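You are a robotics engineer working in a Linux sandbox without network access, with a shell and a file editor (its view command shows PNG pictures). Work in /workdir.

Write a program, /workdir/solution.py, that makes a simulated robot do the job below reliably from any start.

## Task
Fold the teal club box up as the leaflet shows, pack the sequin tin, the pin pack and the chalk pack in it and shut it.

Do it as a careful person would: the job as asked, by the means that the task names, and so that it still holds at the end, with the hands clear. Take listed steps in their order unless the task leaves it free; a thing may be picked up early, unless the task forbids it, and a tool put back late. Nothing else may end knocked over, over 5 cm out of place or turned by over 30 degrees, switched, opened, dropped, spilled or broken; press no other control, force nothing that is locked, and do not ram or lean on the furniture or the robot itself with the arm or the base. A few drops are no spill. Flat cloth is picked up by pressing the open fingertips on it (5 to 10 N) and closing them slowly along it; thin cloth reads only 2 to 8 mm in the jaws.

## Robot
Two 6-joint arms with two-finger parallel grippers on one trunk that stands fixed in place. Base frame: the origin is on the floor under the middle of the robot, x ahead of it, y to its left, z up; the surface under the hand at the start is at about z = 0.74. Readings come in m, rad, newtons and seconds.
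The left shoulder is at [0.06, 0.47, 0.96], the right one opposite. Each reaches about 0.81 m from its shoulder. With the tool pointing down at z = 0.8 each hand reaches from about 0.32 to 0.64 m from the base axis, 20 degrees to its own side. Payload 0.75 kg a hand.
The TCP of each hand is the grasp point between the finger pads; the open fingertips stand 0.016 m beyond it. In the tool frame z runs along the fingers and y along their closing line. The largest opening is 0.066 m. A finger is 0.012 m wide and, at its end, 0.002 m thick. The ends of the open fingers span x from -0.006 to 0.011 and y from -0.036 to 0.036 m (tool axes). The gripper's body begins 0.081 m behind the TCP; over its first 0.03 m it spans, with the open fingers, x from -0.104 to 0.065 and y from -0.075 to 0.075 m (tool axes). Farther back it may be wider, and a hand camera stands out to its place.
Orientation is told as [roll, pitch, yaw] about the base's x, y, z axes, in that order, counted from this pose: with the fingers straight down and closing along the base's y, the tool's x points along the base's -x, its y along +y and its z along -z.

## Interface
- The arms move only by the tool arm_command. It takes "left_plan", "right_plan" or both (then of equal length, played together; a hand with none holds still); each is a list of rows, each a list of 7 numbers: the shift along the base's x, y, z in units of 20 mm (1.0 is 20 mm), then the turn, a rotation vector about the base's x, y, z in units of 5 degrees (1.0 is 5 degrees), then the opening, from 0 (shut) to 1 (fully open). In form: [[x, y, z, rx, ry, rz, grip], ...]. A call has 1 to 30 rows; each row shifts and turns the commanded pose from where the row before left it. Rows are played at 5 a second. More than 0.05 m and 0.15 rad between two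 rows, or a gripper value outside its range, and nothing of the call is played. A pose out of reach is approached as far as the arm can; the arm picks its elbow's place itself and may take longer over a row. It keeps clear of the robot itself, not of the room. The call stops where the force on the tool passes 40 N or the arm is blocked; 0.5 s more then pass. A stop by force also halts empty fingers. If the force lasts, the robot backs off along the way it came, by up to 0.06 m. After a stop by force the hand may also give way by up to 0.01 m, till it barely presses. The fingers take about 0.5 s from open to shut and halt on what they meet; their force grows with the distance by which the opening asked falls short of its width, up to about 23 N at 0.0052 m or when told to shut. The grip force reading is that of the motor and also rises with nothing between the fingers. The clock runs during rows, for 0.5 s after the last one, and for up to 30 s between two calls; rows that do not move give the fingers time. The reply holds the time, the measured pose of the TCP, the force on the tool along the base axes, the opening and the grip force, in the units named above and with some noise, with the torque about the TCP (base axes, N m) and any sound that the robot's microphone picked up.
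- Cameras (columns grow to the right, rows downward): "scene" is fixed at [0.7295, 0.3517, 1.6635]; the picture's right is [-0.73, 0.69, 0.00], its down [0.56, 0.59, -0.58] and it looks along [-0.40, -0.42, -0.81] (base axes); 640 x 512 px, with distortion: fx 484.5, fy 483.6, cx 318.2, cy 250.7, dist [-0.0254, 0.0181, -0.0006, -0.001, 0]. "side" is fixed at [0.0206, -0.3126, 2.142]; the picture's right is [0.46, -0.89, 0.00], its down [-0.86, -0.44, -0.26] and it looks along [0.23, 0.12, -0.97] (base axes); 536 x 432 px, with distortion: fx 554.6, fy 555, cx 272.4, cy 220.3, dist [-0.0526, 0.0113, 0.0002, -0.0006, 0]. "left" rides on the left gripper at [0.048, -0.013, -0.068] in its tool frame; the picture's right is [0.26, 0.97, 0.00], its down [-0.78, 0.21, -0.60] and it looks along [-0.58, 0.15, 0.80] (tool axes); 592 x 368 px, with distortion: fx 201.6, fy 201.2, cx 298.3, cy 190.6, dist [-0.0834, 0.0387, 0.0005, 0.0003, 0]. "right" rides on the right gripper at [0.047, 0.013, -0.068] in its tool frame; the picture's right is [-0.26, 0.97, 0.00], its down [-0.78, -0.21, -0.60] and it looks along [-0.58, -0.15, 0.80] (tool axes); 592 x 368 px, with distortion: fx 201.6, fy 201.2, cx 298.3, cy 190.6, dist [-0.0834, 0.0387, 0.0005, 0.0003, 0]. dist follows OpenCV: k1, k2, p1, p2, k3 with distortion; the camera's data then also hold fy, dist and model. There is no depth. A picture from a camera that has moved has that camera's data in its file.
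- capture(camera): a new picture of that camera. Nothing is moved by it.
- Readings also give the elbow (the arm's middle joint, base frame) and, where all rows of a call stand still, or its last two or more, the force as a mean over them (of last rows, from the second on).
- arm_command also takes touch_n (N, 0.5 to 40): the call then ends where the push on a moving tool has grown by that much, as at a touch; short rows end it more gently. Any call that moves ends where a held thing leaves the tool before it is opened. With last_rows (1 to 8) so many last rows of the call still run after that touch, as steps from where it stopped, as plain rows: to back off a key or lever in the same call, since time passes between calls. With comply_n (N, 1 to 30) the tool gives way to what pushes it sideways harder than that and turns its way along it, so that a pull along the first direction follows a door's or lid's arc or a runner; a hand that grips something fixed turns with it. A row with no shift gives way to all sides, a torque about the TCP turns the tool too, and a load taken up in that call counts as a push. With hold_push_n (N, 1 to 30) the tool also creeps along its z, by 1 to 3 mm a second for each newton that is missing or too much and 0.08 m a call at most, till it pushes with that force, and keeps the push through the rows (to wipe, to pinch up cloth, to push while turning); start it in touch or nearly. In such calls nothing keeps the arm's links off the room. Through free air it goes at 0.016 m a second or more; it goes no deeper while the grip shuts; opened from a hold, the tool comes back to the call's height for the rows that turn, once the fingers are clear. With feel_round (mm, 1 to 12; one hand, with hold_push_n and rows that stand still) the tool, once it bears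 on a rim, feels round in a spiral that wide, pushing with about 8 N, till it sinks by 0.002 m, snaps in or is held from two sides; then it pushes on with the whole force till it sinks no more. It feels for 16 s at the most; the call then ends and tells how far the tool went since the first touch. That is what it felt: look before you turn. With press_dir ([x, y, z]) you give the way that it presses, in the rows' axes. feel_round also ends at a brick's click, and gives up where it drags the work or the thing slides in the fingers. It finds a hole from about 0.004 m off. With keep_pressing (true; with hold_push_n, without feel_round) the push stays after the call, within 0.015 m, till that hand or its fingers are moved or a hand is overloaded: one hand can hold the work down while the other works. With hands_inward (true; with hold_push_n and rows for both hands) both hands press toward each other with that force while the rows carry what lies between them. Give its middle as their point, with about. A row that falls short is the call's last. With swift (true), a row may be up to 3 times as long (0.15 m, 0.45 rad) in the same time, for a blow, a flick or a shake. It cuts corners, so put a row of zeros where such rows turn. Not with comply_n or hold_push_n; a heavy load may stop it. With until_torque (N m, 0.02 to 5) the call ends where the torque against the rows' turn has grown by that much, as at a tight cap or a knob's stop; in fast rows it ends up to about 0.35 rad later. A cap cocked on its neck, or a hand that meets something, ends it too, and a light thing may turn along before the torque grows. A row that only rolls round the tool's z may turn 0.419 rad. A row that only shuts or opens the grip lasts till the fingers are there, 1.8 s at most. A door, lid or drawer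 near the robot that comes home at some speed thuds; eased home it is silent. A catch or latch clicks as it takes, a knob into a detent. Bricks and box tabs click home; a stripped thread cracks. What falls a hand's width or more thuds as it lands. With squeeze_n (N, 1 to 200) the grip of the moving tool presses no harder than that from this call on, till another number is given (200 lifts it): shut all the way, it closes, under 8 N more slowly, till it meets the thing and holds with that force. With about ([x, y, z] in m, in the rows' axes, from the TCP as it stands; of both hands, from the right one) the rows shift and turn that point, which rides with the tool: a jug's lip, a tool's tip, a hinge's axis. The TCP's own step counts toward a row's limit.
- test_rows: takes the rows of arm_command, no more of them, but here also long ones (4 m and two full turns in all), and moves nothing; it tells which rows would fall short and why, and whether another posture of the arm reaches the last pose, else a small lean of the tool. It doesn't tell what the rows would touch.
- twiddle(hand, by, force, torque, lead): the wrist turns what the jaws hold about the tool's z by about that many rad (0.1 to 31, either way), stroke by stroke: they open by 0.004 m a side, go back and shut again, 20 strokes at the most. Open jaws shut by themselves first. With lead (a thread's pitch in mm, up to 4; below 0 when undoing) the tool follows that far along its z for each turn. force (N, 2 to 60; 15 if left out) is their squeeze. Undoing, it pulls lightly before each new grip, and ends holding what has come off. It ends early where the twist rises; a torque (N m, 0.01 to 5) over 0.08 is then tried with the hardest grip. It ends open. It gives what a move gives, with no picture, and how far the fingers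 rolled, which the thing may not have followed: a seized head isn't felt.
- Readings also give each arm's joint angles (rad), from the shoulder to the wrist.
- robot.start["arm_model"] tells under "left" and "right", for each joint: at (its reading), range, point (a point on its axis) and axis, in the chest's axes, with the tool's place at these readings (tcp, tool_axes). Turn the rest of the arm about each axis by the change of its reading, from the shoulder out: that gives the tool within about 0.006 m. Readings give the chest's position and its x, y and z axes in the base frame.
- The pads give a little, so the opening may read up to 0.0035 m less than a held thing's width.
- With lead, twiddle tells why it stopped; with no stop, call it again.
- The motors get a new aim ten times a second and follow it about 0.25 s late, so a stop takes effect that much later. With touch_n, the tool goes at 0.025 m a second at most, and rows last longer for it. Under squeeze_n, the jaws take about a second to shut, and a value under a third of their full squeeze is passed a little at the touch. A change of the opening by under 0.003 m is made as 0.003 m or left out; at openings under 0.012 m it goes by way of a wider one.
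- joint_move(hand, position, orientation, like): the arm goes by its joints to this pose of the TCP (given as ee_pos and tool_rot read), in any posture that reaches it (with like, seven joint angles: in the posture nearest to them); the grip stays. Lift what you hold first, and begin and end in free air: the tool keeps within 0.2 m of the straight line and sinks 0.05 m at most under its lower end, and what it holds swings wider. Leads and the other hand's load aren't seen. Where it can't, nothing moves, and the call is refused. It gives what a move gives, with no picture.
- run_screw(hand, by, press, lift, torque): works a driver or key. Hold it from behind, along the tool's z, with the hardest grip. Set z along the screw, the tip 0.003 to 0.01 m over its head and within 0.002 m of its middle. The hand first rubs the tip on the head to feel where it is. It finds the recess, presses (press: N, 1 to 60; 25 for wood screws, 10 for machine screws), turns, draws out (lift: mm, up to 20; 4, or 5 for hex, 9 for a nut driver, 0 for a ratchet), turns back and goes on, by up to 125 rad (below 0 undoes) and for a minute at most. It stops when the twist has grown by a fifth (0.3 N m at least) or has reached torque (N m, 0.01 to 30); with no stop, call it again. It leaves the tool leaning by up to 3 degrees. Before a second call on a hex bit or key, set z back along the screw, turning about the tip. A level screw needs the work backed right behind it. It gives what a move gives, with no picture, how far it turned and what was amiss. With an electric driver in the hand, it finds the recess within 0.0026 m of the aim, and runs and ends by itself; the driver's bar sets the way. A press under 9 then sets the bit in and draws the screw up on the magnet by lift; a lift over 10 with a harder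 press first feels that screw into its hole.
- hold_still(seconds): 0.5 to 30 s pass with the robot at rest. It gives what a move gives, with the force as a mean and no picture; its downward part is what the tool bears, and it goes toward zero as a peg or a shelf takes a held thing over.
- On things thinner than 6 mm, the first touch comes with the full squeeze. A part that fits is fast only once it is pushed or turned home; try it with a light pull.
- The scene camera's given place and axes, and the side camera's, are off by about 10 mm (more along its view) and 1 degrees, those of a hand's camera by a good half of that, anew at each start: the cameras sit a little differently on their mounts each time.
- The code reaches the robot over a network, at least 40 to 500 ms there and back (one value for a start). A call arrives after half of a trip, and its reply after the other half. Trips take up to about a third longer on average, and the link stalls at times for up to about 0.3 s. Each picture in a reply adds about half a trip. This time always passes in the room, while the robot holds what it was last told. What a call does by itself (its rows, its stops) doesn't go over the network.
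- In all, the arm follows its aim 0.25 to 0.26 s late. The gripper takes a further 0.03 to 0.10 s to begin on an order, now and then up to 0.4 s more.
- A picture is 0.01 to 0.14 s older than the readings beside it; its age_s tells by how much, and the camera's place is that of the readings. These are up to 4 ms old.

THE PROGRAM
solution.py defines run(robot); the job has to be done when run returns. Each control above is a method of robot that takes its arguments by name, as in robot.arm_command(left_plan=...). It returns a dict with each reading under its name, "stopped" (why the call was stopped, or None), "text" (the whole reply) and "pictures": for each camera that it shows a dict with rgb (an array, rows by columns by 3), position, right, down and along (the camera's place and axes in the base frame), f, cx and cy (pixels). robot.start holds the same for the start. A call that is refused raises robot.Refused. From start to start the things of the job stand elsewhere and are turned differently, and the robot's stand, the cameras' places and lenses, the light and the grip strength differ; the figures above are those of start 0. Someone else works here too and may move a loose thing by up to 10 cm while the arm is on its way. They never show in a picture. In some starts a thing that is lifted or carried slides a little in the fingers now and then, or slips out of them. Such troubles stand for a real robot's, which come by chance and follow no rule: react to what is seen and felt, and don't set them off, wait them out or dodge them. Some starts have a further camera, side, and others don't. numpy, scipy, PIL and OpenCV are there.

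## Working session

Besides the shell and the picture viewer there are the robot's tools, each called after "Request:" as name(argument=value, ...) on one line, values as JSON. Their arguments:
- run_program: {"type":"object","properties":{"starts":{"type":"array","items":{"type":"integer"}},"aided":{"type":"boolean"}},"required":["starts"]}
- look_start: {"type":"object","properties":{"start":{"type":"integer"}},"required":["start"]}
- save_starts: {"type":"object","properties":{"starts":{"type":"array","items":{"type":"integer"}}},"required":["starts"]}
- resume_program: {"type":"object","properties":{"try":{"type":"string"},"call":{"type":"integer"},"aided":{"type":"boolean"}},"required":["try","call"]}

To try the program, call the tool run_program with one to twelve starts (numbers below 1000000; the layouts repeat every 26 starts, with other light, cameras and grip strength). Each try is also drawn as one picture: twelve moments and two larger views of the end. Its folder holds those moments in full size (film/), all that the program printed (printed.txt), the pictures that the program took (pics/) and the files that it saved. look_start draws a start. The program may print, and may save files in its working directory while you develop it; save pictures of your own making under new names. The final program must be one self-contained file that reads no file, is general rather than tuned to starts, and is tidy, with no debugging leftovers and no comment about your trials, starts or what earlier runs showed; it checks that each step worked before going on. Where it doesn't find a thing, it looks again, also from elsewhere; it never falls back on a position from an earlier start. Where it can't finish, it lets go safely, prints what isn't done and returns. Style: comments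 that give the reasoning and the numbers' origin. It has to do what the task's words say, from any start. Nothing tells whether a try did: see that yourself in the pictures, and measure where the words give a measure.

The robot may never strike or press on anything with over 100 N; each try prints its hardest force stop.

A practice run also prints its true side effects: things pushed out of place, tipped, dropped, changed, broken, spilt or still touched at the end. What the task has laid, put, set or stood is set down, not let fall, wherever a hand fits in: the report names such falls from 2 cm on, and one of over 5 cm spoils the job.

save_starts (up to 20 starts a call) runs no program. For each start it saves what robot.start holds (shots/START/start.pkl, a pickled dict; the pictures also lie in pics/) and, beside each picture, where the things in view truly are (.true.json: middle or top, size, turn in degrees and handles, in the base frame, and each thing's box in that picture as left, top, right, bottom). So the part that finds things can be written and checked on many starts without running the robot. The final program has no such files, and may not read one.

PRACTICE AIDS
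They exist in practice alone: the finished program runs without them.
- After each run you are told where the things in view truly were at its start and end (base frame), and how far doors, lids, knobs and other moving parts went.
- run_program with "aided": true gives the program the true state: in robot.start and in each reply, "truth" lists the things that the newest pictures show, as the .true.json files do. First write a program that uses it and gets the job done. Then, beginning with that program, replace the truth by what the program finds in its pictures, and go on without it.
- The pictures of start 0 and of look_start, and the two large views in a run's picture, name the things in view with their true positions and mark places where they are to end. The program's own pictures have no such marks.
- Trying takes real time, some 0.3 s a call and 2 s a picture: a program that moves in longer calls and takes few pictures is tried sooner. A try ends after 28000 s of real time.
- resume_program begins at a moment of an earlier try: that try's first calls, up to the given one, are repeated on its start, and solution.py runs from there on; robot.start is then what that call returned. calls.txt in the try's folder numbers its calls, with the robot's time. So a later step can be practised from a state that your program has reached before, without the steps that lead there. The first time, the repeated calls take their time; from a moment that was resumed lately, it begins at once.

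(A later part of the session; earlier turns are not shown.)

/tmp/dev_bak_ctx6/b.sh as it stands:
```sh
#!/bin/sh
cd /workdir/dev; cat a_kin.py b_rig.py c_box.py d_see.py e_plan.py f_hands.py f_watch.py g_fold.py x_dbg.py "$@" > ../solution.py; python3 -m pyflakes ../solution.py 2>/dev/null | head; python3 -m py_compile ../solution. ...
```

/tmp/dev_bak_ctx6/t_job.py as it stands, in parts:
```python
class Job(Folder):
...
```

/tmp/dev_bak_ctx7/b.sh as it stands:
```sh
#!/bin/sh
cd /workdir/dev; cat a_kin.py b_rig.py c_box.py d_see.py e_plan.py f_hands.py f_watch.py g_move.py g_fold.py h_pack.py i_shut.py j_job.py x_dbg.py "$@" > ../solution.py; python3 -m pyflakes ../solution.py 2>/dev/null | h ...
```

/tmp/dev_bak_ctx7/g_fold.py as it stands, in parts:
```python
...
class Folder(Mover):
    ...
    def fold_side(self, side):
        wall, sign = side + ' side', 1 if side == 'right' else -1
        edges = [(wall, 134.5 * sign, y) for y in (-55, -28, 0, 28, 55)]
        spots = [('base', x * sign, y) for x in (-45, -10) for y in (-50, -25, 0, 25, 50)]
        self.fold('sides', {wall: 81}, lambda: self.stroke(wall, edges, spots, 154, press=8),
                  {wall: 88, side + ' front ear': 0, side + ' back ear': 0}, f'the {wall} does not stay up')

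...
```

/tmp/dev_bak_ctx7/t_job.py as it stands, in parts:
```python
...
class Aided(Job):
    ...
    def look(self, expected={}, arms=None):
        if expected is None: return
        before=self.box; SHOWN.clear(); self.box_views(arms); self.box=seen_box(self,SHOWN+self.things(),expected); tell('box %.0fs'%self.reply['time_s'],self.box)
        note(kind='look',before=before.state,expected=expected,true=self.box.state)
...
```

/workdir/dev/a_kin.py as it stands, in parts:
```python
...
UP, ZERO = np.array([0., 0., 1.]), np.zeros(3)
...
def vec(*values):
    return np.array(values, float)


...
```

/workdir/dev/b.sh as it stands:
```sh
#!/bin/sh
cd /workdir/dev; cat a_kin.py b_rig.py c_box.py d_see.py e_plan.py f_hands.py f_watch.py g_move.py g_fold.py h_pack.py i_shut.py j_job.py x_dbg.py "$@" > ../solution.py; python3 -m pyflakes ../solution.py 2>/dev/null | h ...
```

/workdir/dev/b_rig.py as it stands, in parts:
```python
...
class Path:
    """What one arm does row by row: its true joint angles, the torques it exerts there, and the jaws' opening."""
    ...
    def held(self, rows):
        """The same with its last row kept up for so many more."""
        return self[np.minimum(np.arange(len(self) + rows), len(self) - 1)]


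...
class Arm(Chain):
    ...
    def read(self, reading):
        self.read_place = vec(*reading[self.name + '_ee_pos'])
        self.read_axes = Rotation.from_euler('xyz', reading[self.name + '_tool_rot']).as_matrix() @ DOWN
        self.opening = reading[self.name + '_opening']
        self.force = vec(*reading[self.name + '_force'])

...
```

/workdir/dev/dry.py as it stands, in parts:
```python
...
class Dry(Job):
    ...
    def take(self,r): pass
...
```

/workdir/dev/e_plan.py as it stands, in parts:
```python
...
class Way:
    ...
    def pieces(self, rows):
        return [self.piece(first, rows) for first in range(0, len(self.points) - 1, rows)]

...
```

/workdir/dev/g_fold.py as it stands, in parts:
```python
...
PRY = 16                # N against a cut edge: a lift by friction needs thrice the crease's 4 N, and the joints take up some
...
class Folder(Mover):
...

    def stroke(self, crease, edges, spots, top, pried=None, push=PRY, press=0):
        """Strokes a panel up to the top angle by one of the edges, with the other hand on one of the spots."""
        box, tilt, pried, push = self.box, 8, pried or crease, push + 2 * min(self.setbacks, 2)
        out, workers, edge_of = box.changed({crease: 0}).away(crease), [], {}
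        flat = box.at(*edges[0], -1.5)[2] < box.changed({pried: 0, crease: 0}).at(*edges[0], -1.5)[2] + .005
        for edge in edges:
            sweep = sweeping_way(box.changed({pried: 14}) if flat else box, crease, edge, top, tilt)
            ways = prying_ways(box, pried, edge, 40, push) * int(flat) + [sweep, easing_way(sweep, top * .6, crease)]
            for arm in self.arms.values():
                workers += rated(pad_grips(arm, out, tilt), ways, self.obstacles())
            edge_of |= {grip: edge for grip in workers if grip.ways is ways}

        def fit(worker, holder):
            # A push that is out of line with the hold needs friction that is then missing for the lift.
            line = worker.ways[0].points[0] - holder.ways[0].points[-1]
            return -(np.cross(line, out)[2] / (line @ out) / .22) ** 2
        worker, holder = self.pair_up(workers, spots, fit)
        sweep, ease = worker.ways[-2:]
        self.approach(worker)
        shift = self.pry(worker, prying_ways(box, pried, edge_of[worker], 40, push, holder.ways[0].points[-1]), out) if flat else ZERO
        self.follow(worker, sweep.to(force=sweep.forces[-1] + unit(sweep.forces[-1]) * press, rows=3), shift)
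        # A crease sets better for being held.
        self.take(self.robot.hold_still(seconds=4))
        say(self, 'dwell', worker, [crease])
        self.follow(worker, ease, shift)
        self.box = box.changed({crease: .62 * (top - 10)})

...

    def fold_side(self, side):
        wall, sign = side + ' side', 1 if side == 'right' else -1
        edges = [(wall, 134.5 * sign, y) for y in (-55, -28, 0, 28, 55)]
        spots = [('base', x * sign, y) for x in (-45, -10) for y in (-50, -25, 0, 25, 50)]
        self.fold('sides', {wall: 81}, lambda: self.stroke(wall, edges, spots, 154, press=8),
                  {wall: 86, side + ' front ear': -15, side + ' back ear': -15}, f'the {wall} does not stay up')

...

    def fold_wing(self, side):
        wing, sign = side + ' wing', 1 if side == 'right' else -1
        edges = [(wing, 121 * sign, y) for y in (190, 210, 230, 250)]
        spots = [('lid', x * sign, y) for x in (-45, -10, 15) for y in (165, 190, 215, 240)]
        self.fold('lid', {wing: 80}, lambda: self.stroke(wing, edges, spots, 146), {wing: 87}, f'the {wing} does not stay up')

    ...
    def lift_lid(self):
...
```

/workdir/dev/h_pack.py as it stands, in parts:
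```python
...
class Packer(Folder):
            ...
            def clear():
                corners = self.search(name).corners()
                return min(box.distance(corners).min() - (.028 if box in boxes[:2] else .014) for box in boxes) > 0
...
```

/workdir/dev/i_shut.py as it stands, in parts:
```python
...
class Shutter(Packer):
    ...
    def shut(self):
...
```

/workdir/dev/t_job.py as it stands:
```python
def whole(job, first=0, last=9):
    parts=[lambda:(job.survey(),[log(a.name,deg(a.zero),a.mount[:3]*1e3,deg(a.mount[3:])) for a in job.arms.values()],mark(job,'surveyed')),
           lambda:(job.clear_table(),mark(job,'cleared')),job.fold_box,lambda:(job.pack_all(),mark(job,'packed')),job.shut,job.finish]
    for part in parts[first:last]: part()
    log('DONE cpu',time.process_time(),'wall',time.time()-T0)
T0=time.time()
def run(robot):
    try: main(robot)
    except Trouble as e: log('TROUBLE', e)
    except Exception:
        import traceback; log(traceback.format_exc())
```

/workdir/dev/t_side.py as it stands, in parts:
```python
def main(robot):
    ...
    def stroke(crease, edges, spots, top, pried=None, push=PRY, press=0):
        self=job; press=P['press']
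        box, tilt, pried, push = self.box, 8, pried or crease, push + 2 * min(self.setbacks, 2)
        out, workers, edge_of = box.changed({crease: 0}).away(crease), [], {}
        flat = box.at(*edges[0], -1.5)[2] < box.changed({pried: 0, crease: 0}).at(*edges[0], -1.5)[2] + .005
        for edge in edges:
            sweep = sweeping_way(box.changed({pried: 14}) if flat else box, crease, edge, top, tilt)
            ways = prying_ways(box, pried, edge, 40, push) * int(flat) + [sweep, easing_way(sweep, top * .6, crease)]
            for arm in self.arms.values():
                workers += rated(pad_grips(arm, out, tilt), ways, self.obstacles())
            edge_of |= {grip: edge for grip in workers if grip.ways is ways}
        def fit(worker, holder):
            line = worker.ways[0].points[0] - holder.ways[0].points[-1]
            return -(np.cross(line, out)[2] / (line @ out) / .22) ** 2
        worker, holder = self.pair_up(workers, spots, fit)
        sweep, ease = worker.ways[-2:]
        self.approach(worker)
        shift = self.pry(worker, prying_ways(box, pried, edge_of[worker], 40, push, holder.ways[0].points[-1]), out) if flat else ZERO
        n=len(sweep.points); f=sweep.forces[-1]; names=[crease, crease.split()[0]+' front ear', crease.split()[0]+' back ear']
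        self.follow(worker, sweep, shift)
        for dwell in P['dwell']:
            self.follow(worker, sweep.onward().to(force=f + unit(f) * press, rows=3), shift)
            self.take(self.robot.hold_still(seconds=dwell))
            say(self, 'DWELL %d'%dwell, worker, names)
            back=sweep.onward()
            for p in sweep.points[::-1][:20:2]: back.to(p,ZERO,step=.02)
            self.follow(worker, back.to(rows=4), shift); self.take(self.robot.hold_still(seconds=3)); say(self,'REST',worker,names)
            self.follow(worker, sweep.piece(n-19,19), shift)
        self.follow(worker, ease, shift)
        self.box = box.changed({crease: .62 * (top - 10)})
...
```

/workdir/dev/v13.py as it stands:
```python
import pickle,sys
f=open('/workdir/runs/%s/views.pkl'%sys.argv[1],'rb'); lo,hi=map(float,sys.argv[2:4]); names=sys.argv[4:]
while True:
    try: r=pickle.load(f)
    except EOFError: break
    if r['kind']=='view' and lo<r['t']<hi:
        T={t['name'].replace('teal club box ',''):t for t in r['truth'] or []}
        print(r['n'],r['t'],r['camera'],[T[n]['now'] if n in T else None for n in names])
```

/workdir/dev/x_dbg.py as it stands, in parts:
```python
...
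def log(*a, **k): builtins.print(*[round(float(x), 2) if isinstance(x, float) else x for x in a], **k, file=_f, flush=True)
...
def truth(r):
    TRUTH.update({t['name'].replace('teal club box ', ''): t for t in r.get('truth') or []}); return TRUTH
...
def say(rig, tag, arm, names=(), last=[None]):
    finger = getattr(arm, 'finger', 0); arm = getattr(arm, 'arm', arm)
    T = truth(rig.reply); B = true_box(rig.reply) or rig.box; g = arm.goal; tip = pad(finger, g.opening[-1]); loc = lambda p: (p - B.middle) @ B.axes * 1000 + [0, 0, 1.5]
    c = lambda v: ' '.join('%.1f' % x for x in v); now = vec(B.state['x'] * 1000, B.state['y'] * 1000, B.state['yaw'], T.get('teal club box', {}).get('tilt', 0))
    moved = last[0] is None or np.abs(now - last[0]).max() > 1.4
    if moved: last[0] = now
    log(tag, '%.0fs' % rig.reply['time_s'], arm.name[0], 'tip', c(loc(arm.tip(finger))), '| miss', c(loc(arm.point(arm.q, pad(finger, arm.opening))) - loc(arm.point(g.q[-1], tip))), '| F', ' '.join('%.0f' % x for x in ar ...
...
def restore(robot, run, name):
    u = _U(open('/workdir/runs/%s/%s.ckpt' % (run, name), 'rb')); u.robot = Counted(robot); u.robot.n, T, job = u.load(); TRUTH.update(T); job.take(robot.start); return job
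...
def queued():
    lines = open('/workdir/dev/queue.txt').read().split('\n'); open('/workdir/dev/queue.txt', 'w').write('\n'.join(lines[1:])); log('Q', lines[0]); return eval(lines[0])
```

View /workdir/runs/078_start142/film.png

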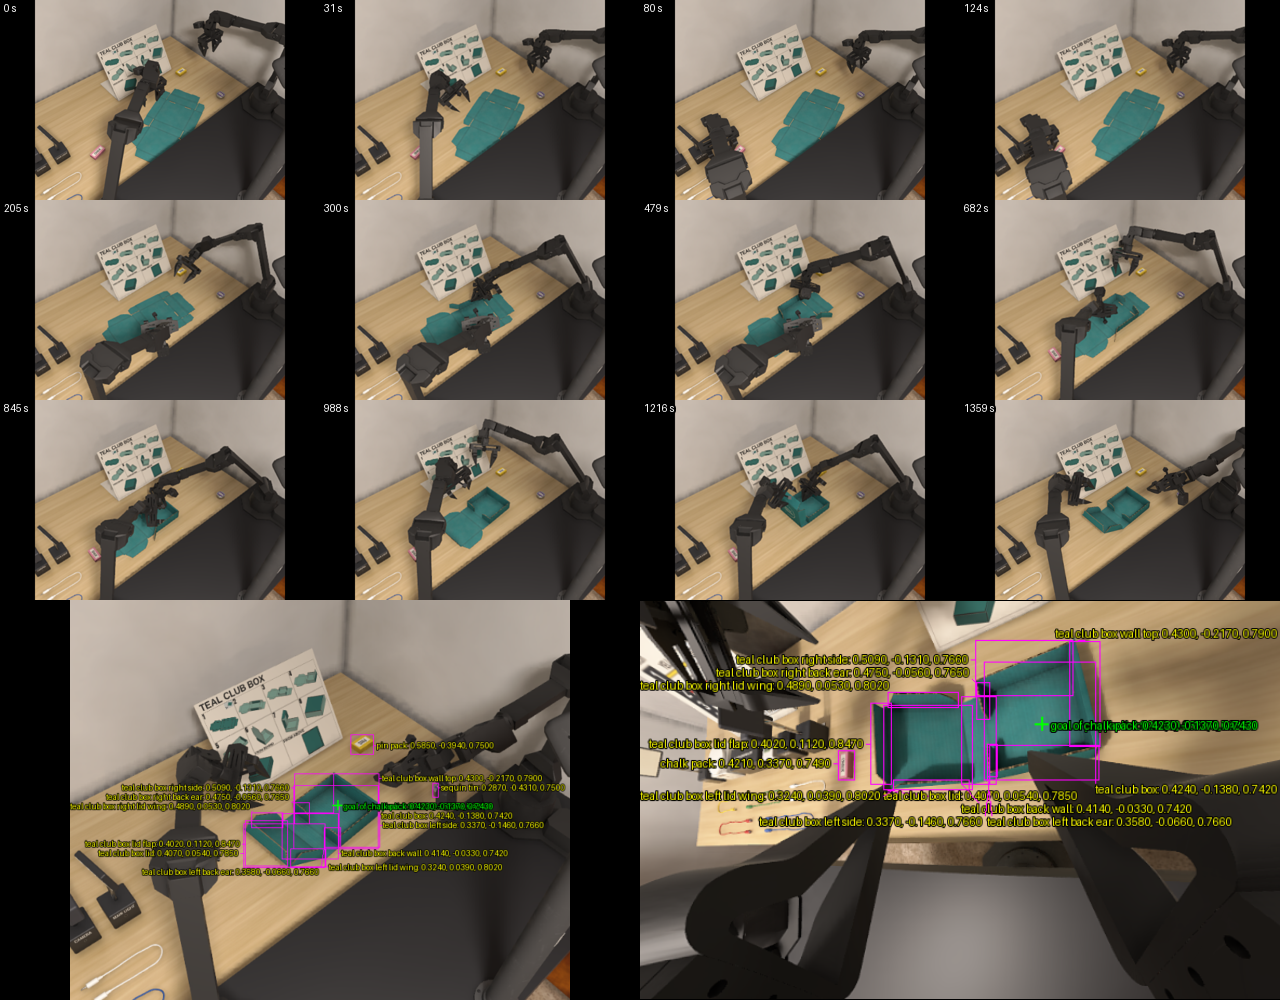

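```bash
cd /workdir/dev; python3 v13.py 078_start142 1030 1200 'right back ear' 'left back ear' 'right side' 'left side' 'back wall' 'lid' | head -12; for s in 122 129 135 138 139 141; do t=$(grep 'mark wings' ../runs/078_start$s/out.txt | sed 's/.* \([0-9]*\)s/\1/'); echo $s $(python3 v13.py 078_start$s $((t-8)) $((t+1)) 'right back ear' 'left back ear' 'right side' 'left side' | tr '\n' ' '); done; git -C /workdir status 2>/dev/null | head -1; diff old/g_fold_077.py g_fold.py | wc -l; cat queue.txt
```

```text
406 1035.0 right [91.2, None, 91.5, 90.2, -0.0, 0.0]
408 1040.1 left [91.2, 90.2, 91.5, 90.2, -0.0, None]
409 1040.1 right [91.2, 90.2, 91.5, 90.2, -0.0, None]
410 1040.1 left [91.2, 90.2, 91.5, 90.2, -0.0, None]
412 1046.7 right [91.2, 90.2, 91.5, 90.2, -0.0, 0.0]
425 1084.9 right [None, 90.2, 91.5, None, -0.0, 0.0]
427 1088.4 left [91.2, None, 91.5, 90.2, None, None]
428 1088.4 right [91.2, None, 91.5, 90.2, None, None]
429 1088.4 left [91.2, None, 91.5, 90.2, None, None]
431 1092.9 right [91.2, 90.2, 91.5, 90.2, -0.0, None]
441 1129.8 right [91.2, 90.2, 91.5, 90.2, -0.0, 25.4]
443 1133.2 left [91.2, 90.2, None, 90.2, -0.0, 25.4]
122 399 1046.8 right [93.5, 90.0, None, 91.5] 401 1050.4 left [93.5, 90.0, 91.6, 91.5] 402 1050.4 right [93.5, 90.0, 91.6, 91.5] 403 1050.4 left [93.5, 90.0, 91.6, 91.5]
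129 474 1331.4 right [87.1, 87.2, None, 91.4] 476 1335.6 left [None, 87.2, None, 91.4] 477 1335.6 right [None, 87.2, None, 91.4] 478 1335.6 left [None, 87.2, None, 91.4]
135 453 1285.1 right [None, 89.3, 91.5, None] 455 1289.0 left [92.9, None, 91.5, 91.5] 456 1289.0 right [92.9, None, 91.5, 91.5] 457 1289.0 left [92.9, None, 91.5, 91.5]
138 405 1241.4 right [None, 90.4, 84.7, None] 407 1246.0 left [89.9, None, 84.7, 91.6] 408 1246.0 right [89.9, None, 84.7, 91.6] 409 1246.0 left [89.9, None, 84.7, 91.6]
139 353 937.6 right [None, None, 91.5, None] 355 941.3 left [96.2, 91.9, 91.5, 91.5] 356 941.3 right [96.2, 91.9, 91.5, 91.5] 357 941.3 left [96.2, 91.9, 91.5, 91.5]
141 393 1108.7 right [97.1, 91.1, None, 90.3] 395 1112.7 left [97.1, 91.1, None, 90.3] 396 1112.7 right [97.1, 91.1, None, 90.3] 397 1112.7 left [97.1, 91.1, None, 90.3]
0
'078_start143', dict(press=6,dwell=[25,25,4])
```

```bash
cd /workdir/dev; python3 - <<'E'
s=open('g_fold.py').read()
s=s.replace('''    def stroke(self, crease, edges, spots, top, pried=None, push=PRY, press=0):
        """Strokes a panel up to the top angle by one of the edges, with the other hand on one of the spots."""''','''    def stroke(self, crease, edges, spots, top, pried=None, push=PRY, press=0, dwell=4):
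        """Strokes a panel up to the top angle by one of the edges, with the other hand on one of the spots. There the
        fingertip presses on by so many newtons and dwells for so many seconds: a crease sets better for being held."""''')
s=s.replace('''        # A crease sets better for being held.
        self.take(self.robot.hold_still(seconds=4))
        say(self, 'dwell', worker, [crease])''','''        self.take(self.robot.hold_still(seconds=dwell))
        say(self, 'dwell', worker, [crease])''')
s=s.replace('''    def fold_side(self, side):
''','''    def fold_side(self, side):
        """Near 148 degrees the ears bear on the blank. A harder press would bend them back, so a long dwell does the rest."""
''')
s=s.replace("self.stroke(wall, edges, spots, 154, press=8)","self.stroke(wall, edges, spots, 154, press=6, dwell=16)")
s=s.replace("{wall: 86, side + ' front ear'","{wall: 88, side + ' front ear'")
s=s.replace('''    def fold_wing(self, side):
''','''    def fold_wing(self, side):
        """A wing has to come to rest a little past upright, or it will land on the side wall when the lid is shut."""
''')
s=s.replace("{wing: 80}, lambda: self.stroke(wing, edges, spots, 146), {wing: 87}","{wing: 84}, lambda: self.stroke(wing, edges, spots, 152), {wing: 92}")
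open('g_fold.py','w').write(s)
E
cat > t_back.py <<'E'
def main(robot):
    run, P = queued()
    job = restore(robot, run, "wings"); job.seen=job.box; job.doubted=None; job.holds.clear()
    for arm in job.arms.values(): arm.aim, arm.aim_doubt, arm.goal, arm.trim = (arm.read_place, arm.read_axes), vec(1, 1), Path(arm.q, arm.opening), np.zeros(6)
    def follow(grip, way, shift=ZERO):
        if len(way.points) < 35: return Job.follow(job, grip, way, shift)
        for p in way.pieces(4):
            m = Job.follow(job, grip, p, shift); job.take(job.robot.hold_still(seconds=.5)); truth(job.robot.capture(camera='scene')); say(job, 'r %.0f %.0f'%(p.boxes[-1].state['back'],p.boxes[-1].state['lid']), grip, ['back', 'lid', 'flap'])
        return m
    if P.get('trace'): job.follow = follow
    job.lift_lid(); job.look({'back': 34, 'lid': 5, 'flap': 56}); log('DONE')
E
./b.sh t_job.py t_back.py; echo "'078_start142', dict(trace=1)" > queue.txt
```

```text
(no output)
```

Request:
resume_program(try="078_start142", call=429, aided=true)

```text
start 142: the program ran to its end; ended at 1154 s after 53 calls; force stops 0; side effects: none; picture: runs/080_start142/film.png
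truly, at the start (base frame, m): teal club box middle [0.361, -0.132, 0.741], turned 23.0 degrees; sequin tin middle [0.287, -0.431, 0.75], turned 0.0 degrees; teal club box inside top [0.36, -0.131, 0.743], turned 23.0 degrees; pin pack middle [0.585, -0.394, 0.75], turned 94.0 degrees; chalk pack middle [0.422, 0.32, 0.749], turned -76.0 degrees; teal club box right lid wing middle [0.372, 0.1, 0.741], turned to 0.0 degrees (shut 90.0, open 0.0); teal club box right back ear middle [0.422, 0.008, 0.741], turned to 0.0 degrees (shut 90.0, open 0.0); teal club box lid middle [0.281, 0.058, 0.741], turned to -0.0 degrees (shut 90.0, open 0.0); teal club box back wall middle [0.32, -0.035, 0.741], turned to -0.0 degrees (shut 90.0, open 0.0); teal club box lid flap middle [0.243, 0.146, 0.741], turned to 0.0 degrees (shut 90.0, open 0.0); teal club box left lid wing middle [0.187, 0.022, 0.741], turned to 0.0 degrees (shut 90.0, open 0.0); teal club box right side middle [0.463, -0.089, 0.741], turned to 0.0 degrees (shut 90.0, open 0.0); teal club box left back ear middle [0.218, -0.078, 0.741], turned to 0.0 degrees (shut 90.0, open 0.0); teal club box inner wall middle [0.423, -0.28, 0.741], turned to -0.0 degrees (shut 90.0, open 0.0); teal club box wall top middle [0.413, -0.255, 0.741], turned to -0.0 degrees (shut 90.0, open 0.0); teal club box left front ear middle [0.301, -0.274, 0.741], turned to -0.0 degrees (shut 90.0, open 0.0)
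truly, at the end (base frame, m): teal club box middle [0.423, -0.136, 0.741], turned 5.0 degrees; sequin tin middle [0.287, -0.431, 0.75], turned 0.0 degrees; teal club box inside top [0.423, -0.134, 0.743], turned 5.0 degrees; pin pack middle [0.585, -0.394, 0.75], turned 94.0 degrees; chalk pack middle [0.421, 0.337, 0.749], turned 179.0 degrees; teal club box lid flap middle [0.403, 0.107, 0.878], turned to 58.6 degrees (shut 90.0, open 0.0); teal club box right lid wing middle [0.49, 0.046, 0.829], turned to 90.8 degrees (shut 90.0, open 0.0); teal club box lid middle [0.408, 0.048, 0.813], turned to 4.3 degrees (shut 90.0, open 0.0); teal club box left lid wing middle [0.325, 0.032, 0.829], turned to 83.8 degrees (shut 90.0, open 0.0); teal club box left side middle [0.337, -0.143, 0.766], turned to 90.2 degrees (shut 90.0, open 0.0); teal club box left back ear middle [0.357, -0.063, 0.765], turned to 90.2 degrees (shut 90.0, open 0.0); teal club box left front ear middle [0.372, -0.219, 0.765], turned to 89.6 degrees (shut 90.0, open 0.0); teal club box wall top middle [0.429, -0.214, 0.79], turned to 80.0 degrees (shut 90.0, open 0.0); teal club box back wall middle [0.415, -0.034, 0.754], turned to 32.2 degrees (shut 90.0, open 0.0); teal club box right back ear middle [0.475, -0.053, 0.765], turned to 91.2 degrees (shut 90.0, open 0.0); teal club box inner wall middle [0.429, -0.21, 0.767], turned to 99.0 degrees (shut 90.0, open 0.0)
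truly, parts that move: teal club box right lid wing turns from 90 (shut) to 0 (open) degrees: 0 at the start, 0 to 156.4 on the way, 90.8 at the end; teal club box right back ear turns from 90 (shut) to 0 (open) degrees: 0 at the start, -75.7 to 161.4 on the way, 91.2 at the end; teal club box lid turns from 90 (shut) to 0 (open) degrees: -0 at the start, -0.2 to 19 on the way, 4.3 at the end; teal club box back wall turns from 90 (shut) to 0 (open) degrees: -0 at the start, -1.1 to 90.6 on the way, 32.2 at the end; teal club box lid flap turns from 90 (shut) to 0 (open) degrees: 0 at the start, 0 to 117.9 on the way, 58.6 at the end; teal club box left lid wing turns from 90 (shut) to 0 (open) degrees: 0 at the start, 0 to 144.6 on the way, 83.8 at the end; teal club box right side turns from 90 (shut) to 0 (open) degrees: 0 at the start, 0 to 160 on the way, 91.5 at the end; teal club box left back ear turns from 90 (shut) to 0 (open) degrees: 0 at the start, -73 to 156.8 on the way, 90.2 at the end
```

```bash
cd /workdir/runs; cut -c1-150 080_start142/out.txt | head -40
```

```text
Q '078_start142', dict(trace=1)
pair 3 208 1.37 left 0.77 0.6 52.08
confirm 0 58
hold 1095s r tip -51.5 -15.7 3.7 | miss -2.6 0.1 0.7 | F -0 0 22 |  | box 423.0 -135.6 5.0 0.0
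r 0 0 1099s l tip -18.2 312.8 16.6 | miss -0.4 -0.3 -2.0 | F -0 1 1 | 0.0 -0.0 67.8
r 0 0 1101s l tip -22.0 289.7 2.2 | miss -4.2 -4.8 0.7 | F -2 1 0 | 0.0 -0.0 67.8
r 0 0 1104s l tip -22.0 282.7 0.9 | miss -4.3 -5.8 0.9 | F -0 3 -1 | 0.0 1.2 67.7
r 3 2 1106s l tip -22.7 277.3 16.9 | miss -5.0 -8.9 4.3 | F -0 2 -2 | 0.0 4.0 67.7
r 12 7 1109s l tip -21.7 259.2 40.1 | miss -4.2 -5.3 1.1 | F 0 1 -2 | 0.0 9.4 67.7
r 18 10 1111s l tip -20.8 250.9 64.8 | miss -3.3 -3.0 -0.7 | F 1 1 -2 | 0.0 12.2 67.7
r 30 11 1114s l tip -17.7 228.4 105.0 | miss -0.3 -1.1 0.4 | F -0 1 -2 | 0.0 12.9 67.7
r 42 12 1116s l tip -17.4 198.6 136.2 | miss -0.2 -0.6 0.3 | F -1 4 0 | 0.0 12.8 67.7
r 53 13 1119s l tip -16.8 166.5 156.2 | miss 0.2 -0.2 -1.2 | F -2 3 -1 | 0.0 12.6 67.7
r 65 15 1121s l tip -16.7 129.9 169.3 | miss 0.1 -0.5 -1.9 | F -1 3 0 | 0.0 11.6 67.7
r 77 16 1124s l tip -16.9 90.2 173.7 | miss -0.5 -1.5 -2.9 | F -1 3 0 | 81.1 10.6 67.7
r 89 17 1126s l tip -15.9 52.7 169.8 | miss 0.3 -0.3 -3.5 | F -1 5 1 | 90.5 14.7 67.7
r 92 17 1128s l tip -15.6 43.7 168.1 | miss 0.6 0.2 -3.1 | F -2 5 1 | 90.6 18.8 67.7
back 1133s l tip -15.4 43.4 168.1 | miss 0.7 -0.1 -3.1 | F -1 3 0 | 90.5 19.0
fit 553 617 {}
box c482 1154s q90 420 -133 5.1 (-3 2 0.4) front 91 top 83/80 inner 98 back 28/32 lid 9/4 flap 56 rs 93 rfe 90 rbe 89 rw 89 ls 91 lfe 89 lbe 88 lw 83
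item cha 67 [415. 341.  -1.] [  -6.    4. -180.] 0
DONE
```

```bash
cd /workdir/dev; ls -la; cat b.sh; wc -l *.py; ls ../runs | tail -20
```

```text
total 412
drwxr-xr-x 3 agent agent  4096 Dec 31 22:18 .
drwxr-xr-x 8 agent agent  4096 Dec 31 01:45 ..
-rw-r--r-- 1 agent agent  7687 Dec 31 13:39 a_kin.py
-rw-r--r-- 1 agent agent  1893 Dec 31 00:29 arms0.py
-rwxr-xr-x 1 agent agent   272 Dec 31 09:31 b.sh
-rw-r--r-- 1 agent agent  8704 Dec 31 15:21 b_rig.py
-rw-r--r-- 1 agent agent  1541 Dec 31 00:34 box0.py
-rw-r--r-- 1 agent agent  7165 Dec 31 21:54 c_box.py
-rw-r--r-- 1 agent agent  1117 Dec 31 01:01 cal1.py
-rw-r--r-- 1 agent agent  2010 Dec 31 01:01 cal2.py
-rw-r--r-- 1 agent agent   969 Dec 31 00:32 cam.py
-rw-r--r-- 1 agent agent   551 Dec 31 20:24 d2.py
-rw-r--r-- 1 agent agent 22555 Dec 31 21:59 d_see.py
-rw-r--r-- 1 agent agent  1383 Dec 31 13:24 data.py
-rwxr-xr-x 1 agent agent   398 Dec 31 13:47 dg.sh
-rw-r--r-- 1 agent agent  2948 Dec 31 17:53 dry.py
-rw-r--r-- 1 agent agent  9152 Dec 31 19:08 e_plan.py
-rw-r--r-- 1 agent agent  1443 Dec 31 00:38 exp0.py
-rw-r--r-- 1 agent agent  6726 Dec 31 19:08 f_hands.py
-rw-r--r-- 1 agent agent  9592 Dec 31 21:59 f_watch.py
-rw-r--r-- 1 agent agent 21974 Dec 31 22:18 g_fold.py
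-rw-r--r-- 1 agent agent  6654 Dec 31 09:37 g_move.py
-rw-r--r-- 1 agent agent  1545 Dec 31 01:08 grip1.py
-rw-r--r-- 1 agent agent  8227 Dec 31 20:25 h_pack.py
-rw-r--r-- 1 agent agent  7343 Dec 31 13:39 i_shut.py
-rw-r--r-- 1 agent agent  2169 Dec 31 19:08 j_job.py
-rw-r--r-- 1 agent agent   663 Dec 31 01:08 k1.py
-rw-r--r-- 1 agent agent  1941 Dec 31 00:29 kin.py
-rw-r--r-- 1 agent agent   432 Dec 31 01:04 lag1.py
-rw-r--r-- 1 agent agent  1010 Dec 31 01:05 lag2.py
-rw-r--r-- 1 agent agent   538 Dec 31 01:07 lag3.py
-rw-r--r-- 1 agent agent   719 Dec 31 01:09 lay.py
-rw-r--r-- 1 agent agent   751 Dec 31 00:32 mont.py
-rw-r--r-- 1 agent agent   387 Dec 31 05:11 o1.py
-rw-r--r-- 1 agent agent  1168 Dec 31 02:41 o_ear.py
-rw-r--r-- 1 agent agent  1027 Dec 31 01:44 o_map.py
-rw-r--r-- 1 agent agent  1256 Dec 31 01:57 o_map2.py
-rw-r--r-- 1 agent agent   640 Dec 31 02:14 o_map3.py
-rw-r--r-- 1 agent agent   493 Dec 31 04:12 o_rec.py
-rw-r--r-- 1 agent agent   926 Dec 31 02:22 o_stiff.py
-rw-r--r-- 1 agent agent  1383 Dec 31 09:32 off.py
drwxr-xr-x 2 agent agent  4096 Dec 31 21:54 old
-rw-r--r-- 1 agent agent     0 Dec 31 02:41 out.txt
-rw-r--r-- 1 agent agent  3171 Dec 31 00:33 outl.py
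-rw-r--r-- 1 agent agent  2437 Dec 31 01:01 outl_lib.py
-rw-r--r-- 1 agent agent     0 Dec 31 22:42 queue.txt
-rw-r--r-- 1 agent agent  1923 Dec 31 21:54 reg.py
-rw-r--r-- 1 agent agent   108 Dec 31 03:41 t5.py
-rw-r--r-- 1 agent agent  3608 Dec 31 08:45 t6.py
-rw-r--r-- 1 agent agent  4776 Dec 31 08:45 t6_shut.py
-rw-r--r-- 1 agent agent  3608 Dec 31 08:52 t6_tuck.py
-rw-r--r-- 1 agent agent  1587 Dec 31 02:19 t7.py
-rw-r--r-- 1 agent agent    64 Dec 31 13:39 t_all.py
-rw-r--r-- 1 agent agent   820 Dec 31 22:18 t_back.py
-rw-r--r-- 1 agent agent   584 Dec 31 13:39 t_job.py
-rw-r--r-- 1 agent agent  2557 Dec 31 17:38 t_pry.py
-rw-r--r-- 1 agent agent   591 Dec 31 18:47 t_roll.py
-rw-r--r-- 1 agent agent   712 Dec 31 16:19 t_roll2.py
-rw-r--r-- 1 agent agent  2264 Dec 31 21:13 t_side.py
-rw-r--r-- 1 agent agent   961 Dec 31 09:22 t_survey.py
-rw-r--r-- 1 agent agent   532 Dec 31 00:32 util.py
-rw-r--r-- 1 agent agent   446 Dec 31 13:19 v1.py
-rw-r--r-- 1 agent agent   887 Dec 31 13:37 v10.py
-rw-r--r-- 1 agent agent   508 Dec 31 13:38 v11.py
-rw-r--r-- 1 agent agent   522 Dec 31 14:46 v12.py
-rw-r--r-- 1 agent agent   401 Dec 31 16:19 v13.py
-rw-r--r-- 1 agent agent   609 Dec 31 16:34 v14.py
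-rw-r--r-- 1 agent agent   618 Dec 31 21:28 v15.py
-rw-r--r-- 1 agent agent   783 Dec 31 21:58 v16.py
-rw-r--r-- 1 agent agent   919 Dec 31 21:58 v17.py
-rw-r--r-- 1 agent agent   836 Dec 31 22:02 v18.py
-rw-r--r-- 1 agent agent   449 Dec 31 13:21 v2.py
-rw-r--r-- 1 agent agent   992 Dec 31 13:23 v3.py
-rw-r--r-- 1 agent agent   780 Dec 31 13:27 v4.py
-rw-r--r-- 1 agent agent   912 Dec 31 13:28 v5.py
-rw-r--r-- 1 agent agent   717 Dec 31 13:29 v6.py
-rw-r--r-- 1 agent agent  1099 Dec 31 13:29 v7.py
-rw-r--r-- 1 agent agent  1637 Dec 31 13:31 v8.py
-rw-r--r-- 1 agent agent  1266 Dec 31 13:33 v9.py
-rw-r--r-- 1 agent agent  6035 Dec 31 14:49 x_dbg.py
#!/bin/sh
cd /workdir/dev; cat a_kin.py b_rig.py c_box.py d_see.py e_plan.py f_hands.py f_watch.py g_move.py g_fold.py h_pack.py i_shut.py j_job.py x_dbg.py "$@" > ../solution.py; python3 -m pyflakes ../solution.py 2>/dev/null | head; python3 -m py_compile ../solution.py
   166 a_kin.py
    35 arms0.py
   174 b_rig.py
    19 box0.py
   148 c_box.py
    20 cal1.py
    38 cal2.py
    16 cam.py
    10 d2.py
   380 d_see.py
    27 data.py
    50 dry.py
   187 e_plan.py
    23 exp0.py
   127 f_hands.py
   174 f_watch.py
   362 g_fold.py
   137 g_move.py
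    20 grip1.py
   148 h_pack.py
   141 i_shut.py
    59 j_job.py
    15 k1.py
    36 kin.py
    10 lag1.py
    19 lag2.py
    13 lag3.py
    11 lay.py
    15 mont.py
     5 o1.py
    18 o_ear.py
    15 o_map.py
    20 o_map2.py
    11 o_map3.py
    11 o_rec.py
    16 o_stiff.py
    18 off.py
    55 outl.py
    40 outl_lib.py
    31 reg.py
     4 t5.py
    47 t6.py
    66 t6_shut.py
    47 t6_tuck.py
    20 t7.py
     1 t_all.py
    11 t_back.py
    11 t_job.py
    35 t_pry.py
    10 t_roll.py
    11 t_roll2.py
    35 t_side.py
    12 t_survey.py
    11 util.py
    11 v1.py
    15 v10.py
     9 v11.py
     9 v12.py
     8 v13.py
    10 v14.py
     9 v15.py
    13 v16.py
    13 v17.py
    14 v18.py
    10 v2.py
    18 v3.py
    11 v4.py
    14 v5.py
    15 v6.py
    17 v7.py
    21 v8.py
    16 v9.py
    72 x_dbg.py
  3446 total
076_start129
076_start130
076_start132
076_start134
076_start144
077_start122
078_start122
078_start129
078_start135
078_start136
078_start137
078_start138
078_start139
078_start140
078_start141
078_start142
078_start143
078_start145
079_start122
080_start142
```

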